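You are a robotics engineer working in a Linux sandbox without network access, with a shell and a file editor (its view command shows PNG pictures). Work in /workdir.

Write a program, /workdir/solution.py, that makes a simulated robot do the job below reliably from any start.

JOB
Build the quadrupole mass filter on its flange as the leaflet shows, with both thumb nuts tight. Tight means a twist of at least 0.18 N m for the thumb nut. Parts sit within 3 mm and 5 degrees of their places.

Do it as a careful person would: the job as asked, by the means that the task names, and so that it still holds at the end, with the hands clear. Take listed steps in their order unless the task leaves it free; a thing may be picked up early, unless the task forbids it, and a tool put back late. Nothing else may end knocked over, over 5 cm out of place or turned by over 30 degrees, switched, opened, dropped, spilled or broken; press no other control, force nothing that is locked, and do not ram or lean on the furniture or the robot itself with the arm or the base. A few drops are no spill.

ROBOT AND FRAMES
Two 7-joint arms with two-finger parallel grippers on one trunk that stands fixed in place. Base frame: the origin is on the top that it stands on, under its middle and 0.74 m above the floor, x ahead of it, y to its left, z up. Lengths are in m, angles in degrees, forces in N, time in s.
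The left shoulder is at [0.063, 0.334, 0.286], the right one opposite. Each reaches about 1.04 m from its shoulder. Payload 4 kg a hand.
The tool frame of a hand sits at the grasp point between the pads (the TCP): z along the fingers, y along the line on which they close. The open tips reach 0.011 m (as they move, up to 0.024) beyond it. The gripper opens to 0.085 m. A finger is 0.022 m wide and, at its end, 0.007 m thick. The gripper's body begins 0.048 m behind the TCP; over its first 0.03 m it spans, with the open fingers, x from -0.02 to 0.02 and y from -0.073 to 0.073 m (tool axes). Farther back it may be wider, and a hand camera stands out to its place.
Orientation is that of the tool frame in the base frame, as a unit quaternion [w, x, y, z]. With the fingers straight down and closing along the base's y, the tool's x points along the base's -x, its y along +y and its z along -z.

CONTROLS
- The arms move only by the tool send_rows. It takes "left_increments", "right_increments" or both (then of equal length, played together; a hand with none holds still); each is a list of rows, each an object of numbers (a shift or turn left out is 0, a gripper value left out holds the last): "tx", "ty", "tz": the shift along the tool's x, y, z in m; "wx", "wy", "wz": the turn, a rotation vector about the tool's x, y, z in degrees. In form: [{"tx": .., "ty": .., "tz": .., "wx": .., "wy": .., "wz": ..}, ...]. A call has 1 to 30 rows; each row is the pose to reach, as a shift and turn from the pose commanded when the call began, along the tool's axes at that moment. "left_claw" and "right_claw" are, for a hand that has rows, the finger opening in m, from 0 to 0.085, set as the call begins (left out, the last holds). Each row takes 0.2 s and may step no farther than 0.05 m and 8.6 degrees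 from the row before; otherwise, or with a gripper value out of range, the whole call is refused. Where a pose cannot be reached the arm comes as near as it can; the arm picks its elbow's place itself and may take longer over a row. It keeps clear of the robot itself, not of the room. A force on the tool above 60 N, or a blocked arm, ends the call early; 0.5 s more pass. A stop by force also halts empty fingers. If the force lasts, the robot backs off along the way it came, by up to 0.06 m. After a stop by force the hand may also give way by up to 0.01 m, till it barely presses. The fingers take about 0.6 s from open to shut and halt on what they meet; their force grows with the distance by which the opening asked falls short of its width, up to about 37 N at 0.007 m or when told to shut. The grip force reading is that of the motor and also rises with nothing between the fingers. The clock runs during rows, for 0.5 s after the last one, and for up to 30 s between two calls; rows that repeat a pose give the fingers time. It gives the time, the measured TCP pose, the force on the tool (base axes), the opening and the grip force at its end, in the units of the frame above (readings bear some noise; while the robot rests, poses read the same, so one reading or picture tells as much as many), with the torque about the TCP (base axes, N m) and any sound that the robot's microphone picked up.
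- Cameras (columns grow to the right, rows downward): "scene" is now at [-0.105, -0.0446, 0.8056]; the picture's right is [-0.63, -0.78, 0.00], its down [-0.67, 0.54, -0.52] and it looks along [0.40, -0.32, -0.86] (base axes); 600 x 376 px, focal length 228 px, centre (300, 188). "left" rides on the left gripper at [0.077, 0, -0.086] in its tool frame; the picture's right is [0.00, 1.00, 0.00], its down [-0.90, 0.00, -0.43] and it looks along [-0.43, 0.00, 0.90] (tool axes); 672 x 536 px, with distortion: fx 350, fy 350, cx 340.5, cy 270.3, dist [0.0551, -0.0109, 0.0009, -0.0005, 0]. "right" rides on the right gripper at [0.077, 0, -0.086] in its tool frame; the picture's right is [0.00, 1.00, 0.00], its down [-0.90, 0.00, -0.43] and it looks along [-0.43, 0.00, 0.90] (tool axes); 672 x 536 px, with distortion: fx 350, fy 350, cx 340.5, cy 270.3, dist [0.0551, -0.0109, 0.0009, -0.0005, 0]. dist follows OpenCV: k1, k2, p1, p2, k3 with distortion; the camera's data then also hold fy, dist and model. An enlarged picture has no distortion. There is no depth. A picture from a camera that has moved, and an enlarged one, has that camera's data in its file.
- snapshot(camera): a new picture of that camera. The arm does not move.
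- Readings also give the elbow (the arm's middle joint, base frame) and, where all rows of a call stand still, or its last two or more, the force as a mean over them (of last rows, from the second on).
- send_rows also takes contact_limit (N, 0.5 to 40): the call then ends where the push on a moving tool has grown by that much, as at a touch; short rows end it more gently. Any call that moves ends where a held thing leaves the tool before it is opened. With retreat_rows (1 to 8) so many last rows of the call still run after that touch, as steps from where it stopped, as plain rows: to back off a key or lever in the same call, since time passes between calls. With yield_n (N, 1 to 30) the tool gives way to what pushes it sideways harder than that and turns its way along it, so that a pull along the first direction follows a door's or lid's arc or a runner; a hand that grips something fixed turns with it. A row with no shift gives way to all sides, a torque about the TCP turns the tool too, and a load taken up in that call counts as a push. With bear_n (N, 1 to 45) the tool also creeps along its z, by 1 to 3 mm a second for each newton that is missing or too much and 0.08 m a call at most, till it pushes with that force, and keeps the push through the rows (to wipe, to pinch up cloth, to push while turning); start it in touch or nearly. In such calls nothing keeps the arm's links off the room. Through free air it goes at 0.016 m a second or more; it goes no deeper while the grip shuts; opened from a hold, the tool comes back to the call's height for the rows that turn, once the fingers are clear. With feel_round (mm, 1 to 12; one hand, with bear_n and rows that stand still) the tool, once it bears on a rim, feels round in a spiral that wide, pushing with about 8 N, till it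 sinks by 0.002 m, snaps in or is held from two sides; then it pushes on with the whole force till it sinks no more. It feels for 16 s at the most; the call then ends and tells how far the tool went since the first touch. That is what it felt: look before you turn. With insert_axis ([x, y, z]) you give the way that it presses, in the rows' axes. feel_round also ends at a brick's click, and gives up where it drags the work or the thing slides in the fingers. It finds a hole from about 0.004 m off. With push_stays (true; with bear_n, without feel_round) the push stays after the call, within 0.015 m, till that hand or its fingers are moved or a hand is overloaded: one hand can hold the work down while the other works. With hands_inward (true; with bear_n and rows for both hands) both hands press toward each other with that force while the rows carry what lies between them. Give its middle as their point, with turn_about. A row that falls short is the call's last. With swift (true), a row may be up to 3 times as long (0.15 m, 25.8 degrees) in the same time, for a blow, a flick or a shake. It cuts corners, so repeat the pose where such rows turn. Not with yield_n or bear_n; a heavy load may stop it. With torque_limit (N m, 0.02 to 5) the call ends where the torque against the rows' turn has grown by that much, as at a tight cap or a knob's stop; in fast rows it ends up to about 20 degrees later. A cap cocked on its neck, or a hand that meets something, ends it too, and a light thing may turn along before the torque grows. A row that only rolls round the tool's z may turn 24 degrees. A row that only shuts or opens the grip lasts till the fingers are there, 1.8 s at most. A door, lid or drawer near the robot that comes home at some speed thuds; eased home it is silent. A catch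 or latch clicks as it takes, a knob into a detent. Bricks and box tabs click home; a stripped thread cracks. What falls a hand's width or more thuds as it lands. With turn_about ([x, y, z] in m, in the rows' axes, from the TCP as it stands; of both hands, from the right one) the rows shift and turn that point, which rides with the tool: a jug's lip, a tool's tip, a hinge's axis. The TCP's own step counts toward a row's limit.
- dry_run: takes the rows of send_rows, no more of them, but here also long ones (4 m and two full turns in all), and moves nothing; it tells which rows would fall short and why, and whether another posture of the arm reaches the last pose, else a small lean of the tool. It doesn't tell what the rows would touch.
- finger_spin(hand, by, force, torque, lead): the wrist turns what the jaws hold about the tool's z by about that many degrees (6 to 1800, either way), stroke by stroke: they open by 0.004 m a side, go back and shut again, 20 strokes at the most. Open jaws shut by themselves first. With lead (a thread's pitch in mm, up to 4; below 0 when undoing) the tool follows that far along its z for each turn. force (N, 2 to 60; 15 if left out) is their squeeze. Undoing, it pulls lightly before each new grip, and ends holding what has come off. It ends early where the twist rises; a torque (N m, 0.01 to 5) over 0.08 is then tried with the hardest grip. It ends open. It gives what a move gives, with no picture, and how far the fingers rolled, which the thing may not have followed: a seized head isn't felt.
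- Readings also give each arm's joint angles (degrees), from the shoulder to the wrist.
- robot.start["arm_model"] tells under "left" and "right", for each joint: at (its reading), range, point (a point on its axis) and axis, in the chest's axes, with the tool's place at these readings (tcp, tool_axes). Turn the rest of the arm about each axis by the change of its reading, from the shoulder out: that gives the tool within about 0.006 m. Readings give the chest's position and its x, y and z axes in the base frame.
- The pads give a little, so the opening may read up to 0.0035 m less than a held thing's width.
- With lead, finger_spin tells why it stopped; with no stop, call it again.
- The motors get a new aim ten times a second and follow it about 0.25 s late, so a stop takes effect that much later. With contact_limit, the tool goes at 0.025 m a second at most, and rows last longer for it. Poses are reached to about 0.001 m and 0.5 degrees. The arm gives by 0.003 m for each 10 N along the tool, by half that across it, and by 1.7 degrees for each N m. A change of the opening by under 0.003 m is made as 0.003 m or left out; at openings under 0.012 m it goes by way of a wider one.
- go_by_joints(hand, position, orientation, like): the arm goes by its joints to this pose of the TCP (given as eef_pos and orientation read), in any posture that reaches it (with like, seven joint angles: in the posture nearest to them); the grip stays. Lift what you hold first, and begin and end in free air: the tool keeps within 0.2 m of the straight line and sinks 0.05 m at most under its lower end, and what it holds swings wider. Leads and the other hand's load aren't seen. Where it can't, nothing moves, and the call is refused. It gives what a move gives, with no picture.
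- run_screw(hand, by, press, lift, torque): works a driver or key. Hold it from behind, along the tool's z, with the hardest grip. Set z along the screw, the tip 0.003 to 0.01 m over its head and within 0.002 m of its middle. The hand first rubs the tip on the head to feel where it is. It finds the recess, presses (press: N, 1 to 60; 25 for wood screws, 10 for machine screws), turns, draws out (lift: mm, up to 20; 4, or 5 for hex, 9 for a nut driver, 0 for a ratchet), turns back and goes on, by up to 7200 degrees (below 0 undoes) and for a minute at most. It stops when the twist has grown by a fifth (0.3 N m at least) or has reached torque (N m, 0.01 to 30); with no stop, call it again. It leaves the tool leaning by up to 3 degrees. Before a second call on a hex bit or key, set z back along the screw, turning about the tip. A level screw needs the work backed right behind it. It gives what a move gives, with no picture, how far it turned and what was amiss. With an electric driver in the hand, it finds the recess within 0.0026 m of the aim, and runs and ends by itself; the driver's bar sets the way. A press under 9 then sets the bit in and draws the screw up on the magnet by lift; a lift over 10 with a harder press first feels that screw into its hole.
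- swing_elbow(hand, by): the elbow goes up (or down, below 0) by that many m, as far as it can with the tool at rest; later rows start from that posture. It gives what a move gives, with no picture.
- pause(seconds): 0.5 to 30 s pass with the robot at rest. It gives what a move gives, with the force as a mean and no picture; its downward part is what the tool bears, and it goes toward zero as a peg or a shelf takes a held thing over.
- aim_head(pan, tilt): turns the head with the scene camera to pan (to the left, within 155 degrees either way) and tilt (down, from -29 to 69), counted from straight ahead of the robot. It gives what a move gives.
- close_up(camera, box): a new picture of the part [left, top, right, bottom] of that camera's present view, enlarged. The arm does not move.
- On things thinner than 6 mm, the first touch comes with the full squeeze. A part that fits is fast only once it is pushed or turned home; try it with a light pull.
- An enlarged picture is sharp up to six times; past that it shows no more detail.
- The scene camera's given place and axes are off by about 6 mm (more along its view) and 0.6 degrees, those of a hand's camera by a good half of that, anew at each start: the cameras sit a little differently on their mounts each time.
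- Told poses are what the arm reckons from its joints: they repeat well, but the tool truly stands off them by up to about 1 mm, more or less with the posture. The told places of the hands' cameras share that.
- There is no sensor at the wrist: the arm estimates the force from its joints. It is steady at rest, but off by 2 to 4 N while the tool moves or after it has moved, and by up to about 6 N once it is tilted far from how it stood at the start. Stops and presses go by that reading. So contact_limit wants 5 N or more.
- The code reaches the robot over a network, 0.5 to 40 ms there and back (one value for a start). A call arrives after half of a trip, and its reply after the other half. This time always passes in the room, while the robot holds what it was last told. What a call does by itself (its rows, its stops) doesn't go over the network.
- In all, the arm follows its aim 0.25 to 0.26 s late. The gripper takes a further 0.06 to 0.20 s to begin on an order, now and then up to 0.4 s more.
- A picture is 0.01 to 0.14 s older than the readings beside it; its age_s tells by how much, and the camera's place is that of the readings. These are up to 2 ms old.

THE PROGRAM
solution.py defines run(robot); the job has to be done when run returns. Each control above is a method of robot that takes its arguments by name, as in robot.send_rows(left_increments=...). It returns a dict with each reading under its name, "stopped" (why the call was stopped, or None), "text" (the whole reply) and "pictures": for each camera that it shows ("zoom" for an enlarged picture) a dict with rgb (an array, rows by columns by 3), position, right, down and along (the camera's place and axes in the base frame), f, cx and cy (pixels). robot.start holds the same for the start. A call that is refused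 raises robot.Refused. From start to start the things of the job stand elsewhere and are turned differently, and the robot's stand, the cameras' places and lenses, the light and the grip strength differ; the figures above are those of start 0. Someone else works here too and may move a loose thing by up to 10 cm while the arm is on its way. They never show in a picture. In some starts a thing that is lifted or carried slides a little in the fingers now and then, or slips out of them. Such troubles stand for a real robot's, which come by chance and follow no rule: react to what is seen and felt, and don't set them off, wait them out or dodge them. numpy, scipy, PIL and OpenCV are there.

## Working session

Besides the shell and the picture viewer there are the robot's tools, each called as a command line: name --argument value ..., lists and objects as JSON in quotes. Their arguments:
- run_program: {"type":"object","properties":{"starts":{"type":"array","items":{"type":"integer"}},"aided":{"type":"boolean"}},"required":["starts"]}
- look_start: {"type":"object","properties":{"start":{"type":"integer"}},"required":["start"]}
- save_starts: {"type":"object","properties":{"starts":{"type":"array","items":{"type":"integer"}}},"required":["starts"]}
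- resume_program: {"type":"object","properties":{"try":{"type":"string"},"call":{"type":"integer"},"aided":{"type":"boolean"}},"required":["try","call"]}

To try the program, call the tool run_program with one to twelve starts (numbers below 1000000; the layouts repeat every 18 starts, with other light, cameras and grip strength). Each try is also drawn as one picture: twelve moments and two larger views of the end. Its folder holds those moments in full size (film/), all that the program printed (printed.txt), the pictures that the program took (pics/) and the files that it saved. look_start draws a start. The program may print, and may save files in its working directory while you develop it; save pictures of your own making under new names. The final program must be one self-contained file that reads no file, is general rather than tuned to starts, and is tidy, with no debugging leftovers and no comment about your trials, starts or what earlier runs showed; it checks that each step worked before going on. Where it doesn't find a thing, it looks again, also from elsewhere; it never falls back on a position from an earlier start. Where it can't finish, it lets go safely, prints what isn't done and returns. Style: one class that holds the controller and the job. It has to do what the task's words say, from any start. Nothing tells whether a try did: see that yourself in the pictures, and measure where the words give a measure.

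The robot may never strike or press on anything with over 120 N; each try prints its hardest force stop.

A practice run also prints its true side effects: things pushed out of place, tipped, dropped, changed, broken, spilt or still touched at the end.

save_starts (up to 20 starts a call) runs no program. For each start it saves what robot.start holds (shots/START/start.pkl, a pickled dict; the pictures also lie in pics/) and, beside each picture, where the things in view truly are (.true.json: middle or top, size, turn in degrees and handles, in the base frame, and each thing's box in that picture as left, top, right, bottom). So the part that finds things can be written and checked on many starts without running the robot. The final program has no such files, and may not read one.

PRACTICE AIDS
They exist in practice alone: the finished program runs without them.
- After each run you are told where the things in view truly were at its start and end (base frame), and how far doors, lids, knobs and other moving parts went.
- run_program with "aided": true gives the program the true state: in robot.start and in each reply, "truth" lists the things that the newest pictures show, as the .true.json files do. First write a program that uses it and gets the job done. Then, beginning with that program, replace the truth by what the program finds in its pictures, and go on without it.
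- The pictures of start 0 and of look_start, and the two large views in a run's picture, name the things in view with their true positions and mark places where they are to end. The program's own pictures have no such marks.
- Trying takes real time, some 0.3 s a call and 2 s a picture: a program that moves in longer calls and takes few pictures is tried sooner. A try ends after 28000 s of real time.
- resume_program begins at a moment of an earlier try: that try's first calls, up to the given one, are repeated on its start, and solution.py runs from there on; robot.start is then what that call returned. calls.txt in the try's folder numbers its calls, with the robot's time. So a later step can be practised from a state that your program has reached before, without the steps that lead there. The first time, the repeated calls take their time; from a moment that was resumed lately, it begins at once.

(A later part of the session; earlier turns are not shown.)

```bash
cd /workdir && cat > solution.py <<'E'
import numpy as np
def run(robot):
    r = robot.pause(seconds=.5)
    h = min(('left', 'right'), key=lambda h: r[h + '_gripper_width'])
    def show(tag, r):
        t = robot.close_up(camera=h, box=[200, 300, 480, 523]).get('truth', [])
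        near = sorted([x for x in t if 'nut' in x['name']], key=lambda x: np.hypot(*(np.array(x['centre'][:2]) - r[h + '_eef_pos'][:2])))[:1]
        fl = [x['yaw'] for x in t if 'exit' in x['name']]
        print(tag, 'tq %.2f w %.1f F %.1f nut %s fl %s J7 %s z %s' % (r[h + '_wrist_torque'][2], r[h + '_gripper_width'] * 1e3, r[h + '_gripper_force'], near and near[0]['yaw'], fl and fl[0], r[h + '_joint angles'][6], r[h + '_eef_pos']), r['stopped'])
    def rows(w, **k): return robot.send_rows(**{h + '_increments': [dict(wz=a) for a in w]}, **k)
    show('start', r)
    show('open', rows([0], **{h + '_claw': .035}))
    show('shut', rows([0], **{h + '_claw': 0}))
    show('wait', robot.pause(seconds=2))
    show('open', rows([0], **{h + '_claw': .035}))
    show('back', rows([-8, -16, -24]))
    show('shut', rows([0], **{h + '_claw': 0}))
    for i in range(3): show('turn', rows([4, 8]))
    show('open', rows([0], **{h + '_claw': .035}))
    for tq in (.2, .3, .4, .6):
        r = robot.finger_spin(hand=h, by=60, force=60, torque=tq, lead=1.0); show('spin %s' % tq, r)
        print('   ', [l for l in r['text'].split('\n') if 'roll' in l or 'turn' in l or 'twist' in l])
    print(r.keys())
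E
```

```text
(no output)
```

resume_program --try "028_start40" --call 501 --aided true

```text
start 40: the program ran to its end; ended at 1061 s after 30 calls; force stops 0; side effects: none; picture: runs/030_start40/film.png
truly, at the start (base frame, m): entrance lens middle [0.047, -0.225, 0.018], turned 2.0 degrees; white pole collar middle [0.167, -0.222, 0.024], turned 2.0 degrees; pink pole collar middle [0.165, -0.146, 0.022], turned 2.0 degrees; exit lens middle [0.045, -0.149, 0.02], turned 2.0 degrees; pole rod middle [0.597, -0.125, 0.058], turned -8.0 degrees; pole rod middle [0.64, -0.131, 0.058], turned -8.0 degrees; pole rod middle [0.684, -0.137, 0.058], turned -8.0 degrees; pole rod middle [0.727, -0.143, 0.058], turned -8.0 degrees; long sleeve middle [0.589, -0.18, 0.04], turned -8.0 degrees; short spacer middle [0.648, -0.162, 0.016], turned 80.0 degrees; long sleeve middle [0.72, -0.198, 0.04], turned -8.0 degrees; short spacer middle [0.648, -0.217, 0.016], turned 101.0 degrees; thumb nut middle [0.591, -0.22, 0.016], turned 32.0 degrees; thumb nut middle [0.688, -0.246, 0.016], turned -8.0 degrees; quadrupole leaflet middle [0.678, 0.034, 0.133], turned 1.0 degrees; quadrupole flange middle [0.38, -0.19, 0.077], turned 0.0 degrees
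truly, at the end (base frame, m): entrance lens middle [0.38, -0.19, 0.025], turned 0.0 degrees; white pole collar middle [0.38, -0.19, 0.035], turned 0.0 degrees; pink pole collar middle [0.381, -0.19, 0.113], turned 0.0 degrees; exit lens middle [0.381, -0.19, 0.137], turned 180.0 degrees; pole rod middle [0.388, -0.198, 0.081], turned 14.0 degrees; pole rod middle [0.389, -0.182, 0.081], turned -30.0 degrees; pole rod middle [0.372, -0.198, 0.081], turned -24.0 degrees; long sleeve middle [0.346, -0.19, 0.075], turned -22.0 degrees; short spacer middle [0.347, -0.19, 0.126], turned 128.0 degrees; thumb nut middle [0.414, -0.19, 0.144], turned 15.0 degrees; thumb nut middle [0.346, -0.19, 0.144], turned -37.0 degrees; quadrupole flange middle [0.38, -0.19, 0.077], turned 0.0 degrees; blue lab t-shirt middle [0.267, 0.042, 0.044], its own corners (two of the hem, then the upper outer ends) [[0.276, -0.052, 0.004], [0.248, 0.052, 0.002], [0.396, -0.038, 0.012], [0.208, -0.027, 0.001]], the middle of its top edge [0.3, 0.153, 0.004], 12% lying open; lens board middle [0.106, -0.186, 0.008], turned 2.0 degrees; pole board middle [0.654, -0.189, 0.019], turned -8.0 degrees; quadrupole leaflet middle [0.678, 0.034, 0.133], turned 1.0 degrees
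start tq 0.00 w 25.2 F 20.9 nut -34.0 fl 180.0 J7 44.0 z [0.3457, -0.19, 0.1665] None
open tq 0.03 w 35.1 F 0.1 nut -34.0 fl 180.0 J7 44.0 z [0.3457, -0.19, 0.1665] None
shut tq -0.08 w 25.2 F 20.8 nut -34.0 fl 180.0 J7 44.0 z [0.3457, -0.19, 0.1665] None
wait tq 0.11 w 25.2 F 20.1 nut -34.0 fl 180.0 J7 44.0 z [0.3457, -0.19, 0.1665] None
open tq 0.03 w 35.1 F 0.0 nut -34.0 fl 180.0 J7 44.0 z [0.3457, -0.19, 0.1665] None
back tq -0.01 w 35.1 F 0.1 nut -34.0 fl 180.0 J7 65.9 z [0.3456, -0.1904, 0.166] None
shut tq -0.05 w 25.2 F 20.2 nut -34.0 fl 180.0 J7 65.8 z [0.3457, -0.1903, 0.1662] None
turn tq -0.07 w 24.4 F 21.4 nut -34.0 fl 180.0 J7 59.6 z [0.3456, -0.1903, 0.1662] None
turn tq 0.32 w 24.4 F 20.5 nut -34.0 fl 180.0 J7 52.3 z [0.3458, -0.1896, 0.1662] None
turn tq 0.16 w 25.2 F 20.8 nut -35.0 fl 180.0 J7 44.7 z [0.3459, -0.1896, 0.1662] None
open tq -0.08 w 35.1 F 0.1 nut -35.0 fl 180.0 J7 44.6 z [0.3458, -0.1897, 0.1662] None
spin 0.2 tq -0.14 w 38.8 F 0.1 nut -35.0 fl 180.0 J7 19.0 z [0.346, -0.1897, 0.1662] the twist at the wrist rose to the torque asked for
    ['fingers rolled: 22.0', 'stopped: the twist at the wrist rose to the torque asked for']
spin 0.3 tq -0.04 w 37.2 F 0.1 nut -36.0 fl 180.0 J7 -40.5 z [0.3465, -0.1902, 0.1662] None
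    ['fingers rolled: 60.0']
spin 0.4 tq 0.02 w 38.4 F 0.1 nut -36.0 fl 180.0 J7 -100.1 z [0.3458, -0.1909, 0.1661] None
    ['fingers rolled: 60.0']
spin 0.6 tq -0.05 w 38.8 F 0.0 nut -37.0 fl 180.0 J7 -157.0 z [0.3447, -0.1906, 0.1664] None
    ['fingers rolled: 60.0']
dict_keys(['stopped', 'text', 'time', 'left_eef_pos', 'left_orientation', 'left_ft_force', 'left_mean force', 'left_wrist_torque', 'left_gripper_width', 'left_gripper_force', 'left_joint angles', 'left_elbow', 'right_eef_pos', 'right_orientation', 'right_ft_force', 'right_mean force', 'right_wrist_torque', 'right_gripper_width', 'right_gripper_force', 'right_joint angles', 'right_elbow', 'chest position', 'chest axes', 'head pan, tilt', 'fingers rolled', 'strokes', 'truth', 'pictures'])
```

```bash
cd /workdir && cat > solution.py <<'E'
import numpy as np
def run(robot):
    r = robot.pause(seconds=.5)
    h = min(('left', 'right'), key=lambda h: r[h + '_gripper_width'])
    def show():
        rs = [robot.pause(seconds=.5) for i in range(14)]; r = rs[-1]; tq = [x[h + '_wrist_torque'][2] for x in rs]
        t = robot.close_up(camera=h, box=[200, 300, 480, 523]).get('truth', [])
        near = sorted([x for x in t if 'nut' in x['name']], key=lambda x: np.hypot(*(np.array(x['centre'][:2]) - r[h + '_eef_pos'][:2])))[:1]
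        return '%.2f~%.2f/%.1f/%d' % (np.mean(tq), np.std(tq), r[h + '_gripper_width'] * 1e3, near[0]['yaw'])
    def rows(w, **k): return robot.send_rows(**{h + '_increments': [dict(wz=a) for a in w]}, **k)
    print('start', show()); rows([0], **{h + '_claw': .035}); print('open', show()); rows([0], **{h + '_claw': 0}); print('shut', show())
    rows([-5, -10, -15]); print('back', show()); rows([-5, -10, -15]); print('back', show()); rows([-6, -12, -18, -24, -30, -36, -42, -48]); print('back', show())
    out = []
    for i in range(26): rows([4, 4]); out.append(show())
    print('forth', '  '.join(out))
    rows([0], **{h + '_claw': .035}); print('open', show())
    print(robot.pause(seconds=1)['text'])
E
```

```text
(no output)
```

resume_program --try "028_start40" --call 501 --aided true

```text
start 40: the program ran to its end; ended at 1528 s after 529 calls; force stops 0; side effects: none; picture: runs/031_start40/film.png
truly, at the start (base frame, m): entrance lens middle [0.047, -0.225, 0.018], turned 2.0 degrees; white pole collar middle [0.167, -0.222, 0.024], turned 2.0 degrees; pink pole collar middle [0.165, -0.146, 0.022], turned 2.0 degrees; exit lens middle [0.045, -0.149, 0.02], turned 2.0 degrees; pole rod middle [0.597, -0.125, 0.058], turned -8.0 degrees; pole rod middle [0.64, -0.131, 0.058], turned -8.0 degrees; pole rod middle [0.684, -0.137, 0.058], turned -8.0 degrees; pole rod middle [0.727, -0.143, 0.058], turned -8.0 degrees; long sleeve middle [0.589, -0.18, 0.04], turned -8.0 degrees; short spacer middle [0.648, -0.162, 0.016], turned 80.0 degrees; long sleeve middle [0.72, -0.198, 0.04], turned -8.0 degrees; short spacer middle [0.648, -0.217, 0.016], turned 101.0 degrees; thumb nut middle [0.591, -0.22, 0.016], turned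 32.0 degrees; thumb nut middle [0.688, -0.246, 0.016], turned -8.0 degrees; quadrupole leaflet middle [0.678, 0.034, 0.133], turned 1.0 degrees; quadrupole flange middle [0.38, -0.19, 0.077], turned 0.0 degrees
truly, at the end (base frame, m): entrance lens middle [0.38, -0.19, 0.025], turned -1.0 degrees; white pole collar middle [0.38, -0.19, 0.035], turned 0.0 degrees; pink pole collar middle [0.381, -0.19, 0.113], turned 0.0 degrees; exit lens middle [0.381, -0.19, 0.137], turned 179.0 degrees; pole rod middle [0.389, -0.182, 0.081], turned -30.0 degrees; pole rod middle [0.373, -0.182, 0.081], turned -6.0 degrees; pole rod middle [0.372, -0.198, 0.081], turned -24.0 degrees; thumb nut middle [0.414, -0.19, 0.144], turned 16.0 degrees; thumb nut middle [0.346, -0.19, 0.144], turned -36.0 degrees; quadrupole flange middle [0.38, -0.19, 0.077], turned 0.0 degrees; blue lab t-shirt middle [0.267, 0.042, 0.044], its own corners (two of the hem, then the upper outer ends) [[0.276, -0.052, 0.004], [0.248, 0.052, 0.002], [0.396, -0.038, 0.012], [0.208, -0.027, 0.001]], the middle of its top edge [0.3, 0.153, 0.004], 12% lying open; lens board middle [0.106, -0.186, 0.008], turned 2.0 degrees; pole board middle [0.654, -0.189, 0.019], turned -8.0 degrees; quadrupole leaflet middle [0.678, 0.034, 0.133], turned 1.0 degrees
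start 0.11~0.05/25.2/-34
open 0.05~0.01/35.1/-34
shut 0.06~0.07/25.2/-34
back -0.10~0.06/24.4/-32
back 0.15~0.05/24.4/-17
back -0.10~0.02/24.4/30
forth -0.10~0.02/24.4/27  -0.07~0.01/24.4/23  0.00~0.01/24.4/19  0.01~0.01/24.4/15  0.01~0.01/24.4/11  -0.06~0.01/23.9/7  -0.11~0.01/23.9/3  -0.01~0.02/23.9/-1  0.06~0.01/23.9/-5  0.00~0.01/23.9/-9  -0.05~0.03/23.9/-13  -0.05~0.02/23.9/-16  -0.00~0.03/23.9/-20  -0.02~0.06/23.9/-23  0.00~0.10/24.4/-27  0.10~0.10/24.4/-30  0.05~0.10/24.4/-34  0.14~0.06/24.4/-36  0.14~0.07/24.8/-37  0.08~0.05/25.2/-37  -0.01~0.06/25.2/-37  -0.08~0.05/25.2/-37  -0.08~0.06/25.2/-37  -0.12~0.06/24.8/-37  -0.15~0.06/24.4/-36  -0.07~0.09/23.9/-36
open -0.12~0.01/35.6/-36
time: 1527.7
left_eef_pos: [0.2995, 0.1992, 0.3586]
left_orientation: [0.0, 0.967, -0.255, 0.002]
left_ft_force: [-0.7, 0.1, 0.1]
left_mean force: [-0.7, 0.04, 0.16]
left_wrist_torque: [-0.05, -0.19, 0.11]
left_gripper_width: 0.0476
left_gripper_force: 0.0
left_joint angles: [-12.3, -5.8, -35.6, 101.3, -3.4, 83.3, 6.8]
left_elbow: [0.0131, 0.3259, 0.704]
right_eef_pos: [0.3457, -0.1904, 0.166]
right_orientation: [0.001, 0.951, 0.309, 0.0]
right_ft_force: [0.3, -0.6, -0.8]
right_mean force: [0.28, -0.57, -0.7]
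right_wrist_torque: [-0.04, 0.03, -0.12]
right_gripper_width: 0.0356
right_gripper_force: 0.1
right_joint angles: [49.2, 13.5, 28.0, 122.3, -8.6, 46.2, 20.1]
right_elbow: [0.1311, -0.257, 0.694]
chest position: [0.0001, 0.0002, 0.2857]
chest axes: [[1.0, 0.0, 0.0], [0.0, 1.0, 0.0], [0.0, 0.0, 1.0]]
head pan, tilt: [-24.9, 60.0]
```

```bash
cd /workdir && sed -n 494,512p runs/028_start41/calls.txt | tr '\n' ';'; cat > solution.py <<'E'
import numpy as np
def run(robot):
    r = robot.pause(seconds=.5)
    h = min(('left', 'right'), key=lambda h: r[h + '_gripper_width'])
    def yaw():
        r = robot.pause(seconds=.5); t = robot.close_up(camera=h, box=[200, 300, 480, 523]).get('truth', [])
        near = sorted([x for x in t if 'nut' in x['name']], key=lambda x: np.hypot(*(np.array(x['centre'][:2]) - r[h + '_eef_pos'][:2])))[:1]
        return '%d(%s)' % (near[0]['yaw'], [x['yaw'] for x in t if 'exit' in x['name']])
    def rows(w, **k): return robot.send_rows(**{h + '_increments': [dict(wz=a) for a in w]}, **k)
    print('start', yaw(), r[h + '_gripper_force'])
    for rep in range(2):
        rows([0], **{h + '_claw': 0}); r = rows(list(range(-8, -81, -8))); print('loose', yaw(), r[h + '_joint angles'][6])
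        for tq in (.1, .14, .18, .22, .26, .3, .36, .44, .55):
            r = robot.finger_spin(hand=h, by=90, force=60, torque=tq, lead=1.0)
            print(tq, yaw(), r['fingers rolled'], r['stopped'] and r['stopped'][:30], r[h + '_joint angles'][6])
            j = r[h + '_joint angles'][6]; d = (j - 0) * (1 if h == 'right' else -1)
            if abs(d) > 10: rows(list(np.linspace(0, d, int(abs(d) / 20) + 2)[1:]))
E
```

```text
494 925.7 s close_up;495 925.8 s dry_run;496 930.1 s send_rows;497 932.3 s send_rows;498 933.2 s send_rows;499 934.2 s pause;500 935.1 s send_rows;501 936.1 s send_rows;502 937.0 s send_rows;503 937.9 s send_rows;504 938.8 s send_rows;505 939.8 s send_rows;506 940.7 s send_rows;507 941.6 s send_rows;508 942.5 s send_rows;509 943.5 s send_rows;510 944.6 s send_rows;511 944.6 s dry_run;512 947.7 s send_rows;
```

resume_program --try "028_start40" --call 501 --aided true

```text
start 40: the program ran to its end; ended at 1272 s after 79 calls; force stops 0; side effects: none; picture: runs/032_start40/film.png
truly, at the start (base frame, m): entrance lens middle [0.047, -0.225, 0.018], turned 2.0 degrees; white pole collar middle [0.167, -0.222, 0.024], turned 2.0 degrees; pink pole collar middle [0.165, -0.146, 0.022], turned 2.0 degrees; exit lens middle [0.045, -0.149, 0.02], turned 2.0 degrees; pole rod middle [0.597, -0.125, 0.058], turned -8.0 degrees; pole rod middle [0.64, -0.131, 0.058], turned -8.0 degrees; pole rod middle [0.684, -0.137, 0.058], turned -8.0 degrees; pole rod middle [0.727, -0.143, 0.058], turned -8.0 degrees; long sleeve middle [0.589, -0.18, 0.04], turned -8.0 degrees; short spacer middle [0.648, -0.162, 0.016], turned 80.0 degrees; long sleeve middle [0.72, -0.198, 0.04], turned -8.0 degrees; short spacer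 middle [0.648, -0.217, 0.016], turned 101.0 degrees; thumb nut middle [0.591, -0.22, 0.016], turned 32.0 degrees; thumb nut middle [0.688, -0.246, 0.016], turned -8.0 degrees; quadrupole leaflet middle [0.678, 0.034, 0.133], turned 1.0 degrees; quadrupole flange middle [0.38, -0.19, 0.077], turned 0.0 degrees
truly, at the end (base frame, m): entrance lens middle [0.379, -0.19, 0.025], turned -1.0 degrees; white pole collar middle [0.38, -0.19, 0.035], turned 0.0 degrees; pink pole collar middle [0.38, -0.19, 0.113], turned 0.0 degrees; exit lens middle [0.38, -0.19, 0.137], turned 179.0 degrees; pole rod middle [0.388, -0.182, 0.081], turned -30.0 degrees; pole rod middle [0.372, -0.182, 0.081], turned -6.0 degrees; pole rod middle [0.372, -0.198, 0.081], turned -24.0 degrees; thumb nut middle [0.414, -0.19, 0.144], turned 15.0 degrees; thumb nut middle [0.346, -0.19, 0.144], turned -36.0 degrees; quadrupole flange middle [0.38, -0.19, 0.077], turned 0.0 degrees; blue lab t-shirt middle [0.267, 0.042, 0.044], its own corners (two of the hem, then the upper outer ends) [[0.276, -0.052, 0.004], [0.248, 0.052, 0.002], [0.396, -0.038, 0.012], [0.208, -0.027, 0.001]], the middle of its top edge [0.3, 0.153, 0.004], 12% lying open; lens board middle [0.106, -0.186, 0.008], turned 2.0 degrees; pole board middle [0.654, -0.189, 0.019], turned -8.0 degrees; quadrupole leaflet middle [0.678, 0.034, 0.133], turned 1.0 degrees
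start -34([180.0]) 20.9
loose 33([180.0]) 119.4
0.1 4([180.0]) 12.0 the twist at the wrist rose to 92.6
0.14 -7([180.0]) 2.0 the twist at the wrist rose to 22.8
0.18 -19([180.0]) 1.0 the twist at the wrist rose to 0.2
0.22 -28([180.0]) 1.0 the twist at the wrist rose to -7.0
0.26 -31([180.0]) 2.0 the twist at the wrist rose to -9.9
0.3 -34([180.0]) 1.0 the twist at the wrist rose to -13.6
0.36 -35([180.0]) 90.0 None -86.0
0.44 -36([180.0]) 90.0 None -129.7
0.55 -37([180.0]) 90.0 None -109.1
loose 40([180.0]) 27.1
0.1 1([179.0]) 38.0 the twist at the wrist rose to 26.4
0.14 -5([179.0]) 2.0 the twist at the wrist rose to -5.2
0.18 -17([179.0]) 2.0 the twist at the wrist rose to -15.0
0.22 -20([179.0]) 2.0 the twist at the wrist rose to -15.0
0.26 -24([179.0]) 17.0 the twist at the wrist rose to -16.7
0.3 -31([179.0]) 17.0 the twist at the wrist rose to -23.4
0.36 -34([179.0]) 90.0 None -62.3
0.44 -35([179.0]) 90.0 None -85.7
0.55 -36([179.0]) 90.0 None -93.7
```

resume_program --try "028_start41" --call 508 --aided true

```text
start 41: the program ran to its end; ended at 1204 s after 75 calls; force stops 0; side effects: none; picture: runs/033_start41/film.png
truly, at the start (base frame, m): entrance lens middle [0.034, -0.205, 0.018], turned -8.0 degrees; white pole collar middle [0.161, -0.252, 0.022], turned 60.0 degrees; pink pole collar middle [0.175, -0.143, 0.022], turned -7.0 degrees; exit lens middle [0.044, -0.13, 0.02], turned -8.0 degrees; pole rod middle [0.577, -0.141, 0.058], turned 7.0 degrees; pole rod middle [0.621, -0.136, 0.058], turned 7.0 degrees; pole rod middle [0.665, -0.13, 0.058], turned 7.0 degrees; pole rod middle [0.708, -0.125, 0.058], turned 7.0 degrees; long sleeve middle [0.584, -0.197, 0.04], turned 7.0 degrees; short spacer middle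 [0.628, -0.191, 0.016], turned 7.0 degrees; long sleeve middle [0.715, -0.181, 0.04], turned 7.0 degrees; short spacer middle [0.6, -0.167, 0.016], turned -142.0 degrees; thumb nut middle [0.606, -0.25, 0.016], turned -178.0 degrees; thumb nut middle [0.672, -0.227, 0.016], turned 108.0 degrees; quadrupole leaflet middle [0.703, 0.08, 0.133], turned -7.0 degrees; pole board middle [0.65, -0.189, 0.019], turned 7.0 degrees
truly, at the end (base frame, m): entrance lens middle [0.38, -0.191, 0.026], turned 1.0 degrees; white pole collar middle [0.38, -0.191, 0.035], turned -179.0 degrees; pink pole collar middle [0.379, -0.191, 0.113], turned 2.0 degrees; exit lens middle [0.38, -0.19, 0.138], turned 1.0 degrees; pole rod middle [0.387, -0.182, 0.081], turned -22.0 degrees; pole rod middle [0.371, -0.183, 0.081], turned 21.0 degrees; pole rod middle [0.388, -0.198, 0.081], turned 13.0 degrees; pole rod middle [0.372, -0.199, 0.081], turned -11.0 degrees; long sleeve middle [0.345, -0.192, 0.075], turned -6.0 degrees; short spacer middle [0.345, -0.192, 0.127], turned -21.0 degrees; long sleeve middle [0.413, -0.189, 0.075], turned -36.0 degrees; thumb nut middle [0.345, -0.191, 0.145], turned -132.0 degrees; thumb nut middle [0.413, -0.19, 0.145], turned 161.0 degrees; quadrupole flange middle [0.379, -0.19, 0.077], turned 2.0 degrees; blue lab t-shirt middle [0.267, 0.042, 0.044], its own corners (two of the hem, then the upper outer ends) [[0.276, -0.052, 0.004], [0.248, 0.052, 0.002], [0.396, -0.038, 0.012], [0.208, -0.027, 0.001]], the middle of its top edge [0.3, 0.153, 0.004], 12% lying open; lens board middle [0.098, -0.176, 0.008], turned -8.0 degrees
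start -133([0.0]) 32.6
loose -60([0.0]) 102.7
0.1 -96([0.0]) 22.0 the twist at the wrist rose to 69.7
0.14 -107([0.0]) 11.0 the twist at the wrist rose to 10.3
0.18 -117([0.0]) 1.0 the twist at the wrist rose to 0.7
0.22 -122([0.0]) 2.0 the twist at the wrist rose to -4.1
0.26 -124([0.0]) 1.0 the twist at the wrist rose to -5.4
0.3 -130([0.0]) 2.0 the twist at the wrist rose to -11.3
0.36 -132([0.0]) 2.0 the twist at the wrist rose to -14.0
0.44 -133([0.0]) 2.0 the twist at the wrist rose to -18.4
0.55 -134([0.0]) 90.0 None -98.5
loose -67([1.0]) 43.8
0.1 -96([1.0]) 22.0 the twist at the wrist rose to 16.8
0.14 -101([1.0]) 2.0 the twist at the wrist rose to 2.0
0.18 -106([1.0]) 2.0 the twist at the wrist rose to -2.1
0.22 -117([1.0]) 1.0 the twist at the wrist rose to -2.6
0.26 -120([1.0]) 1.0 the twist at the wrist rose to -3.8
0.3 -123([1.0]) 1.0 the twist at the wrist rose to -6.3
0.36 -130([1.0]) 2.0 the twist at the wrist rose to -13.6
0.44 -131([1.0]) 2.0 the twist at the wrist rose to -19.1
0.55 -132([1.0]) 90.0 None -86.7
```

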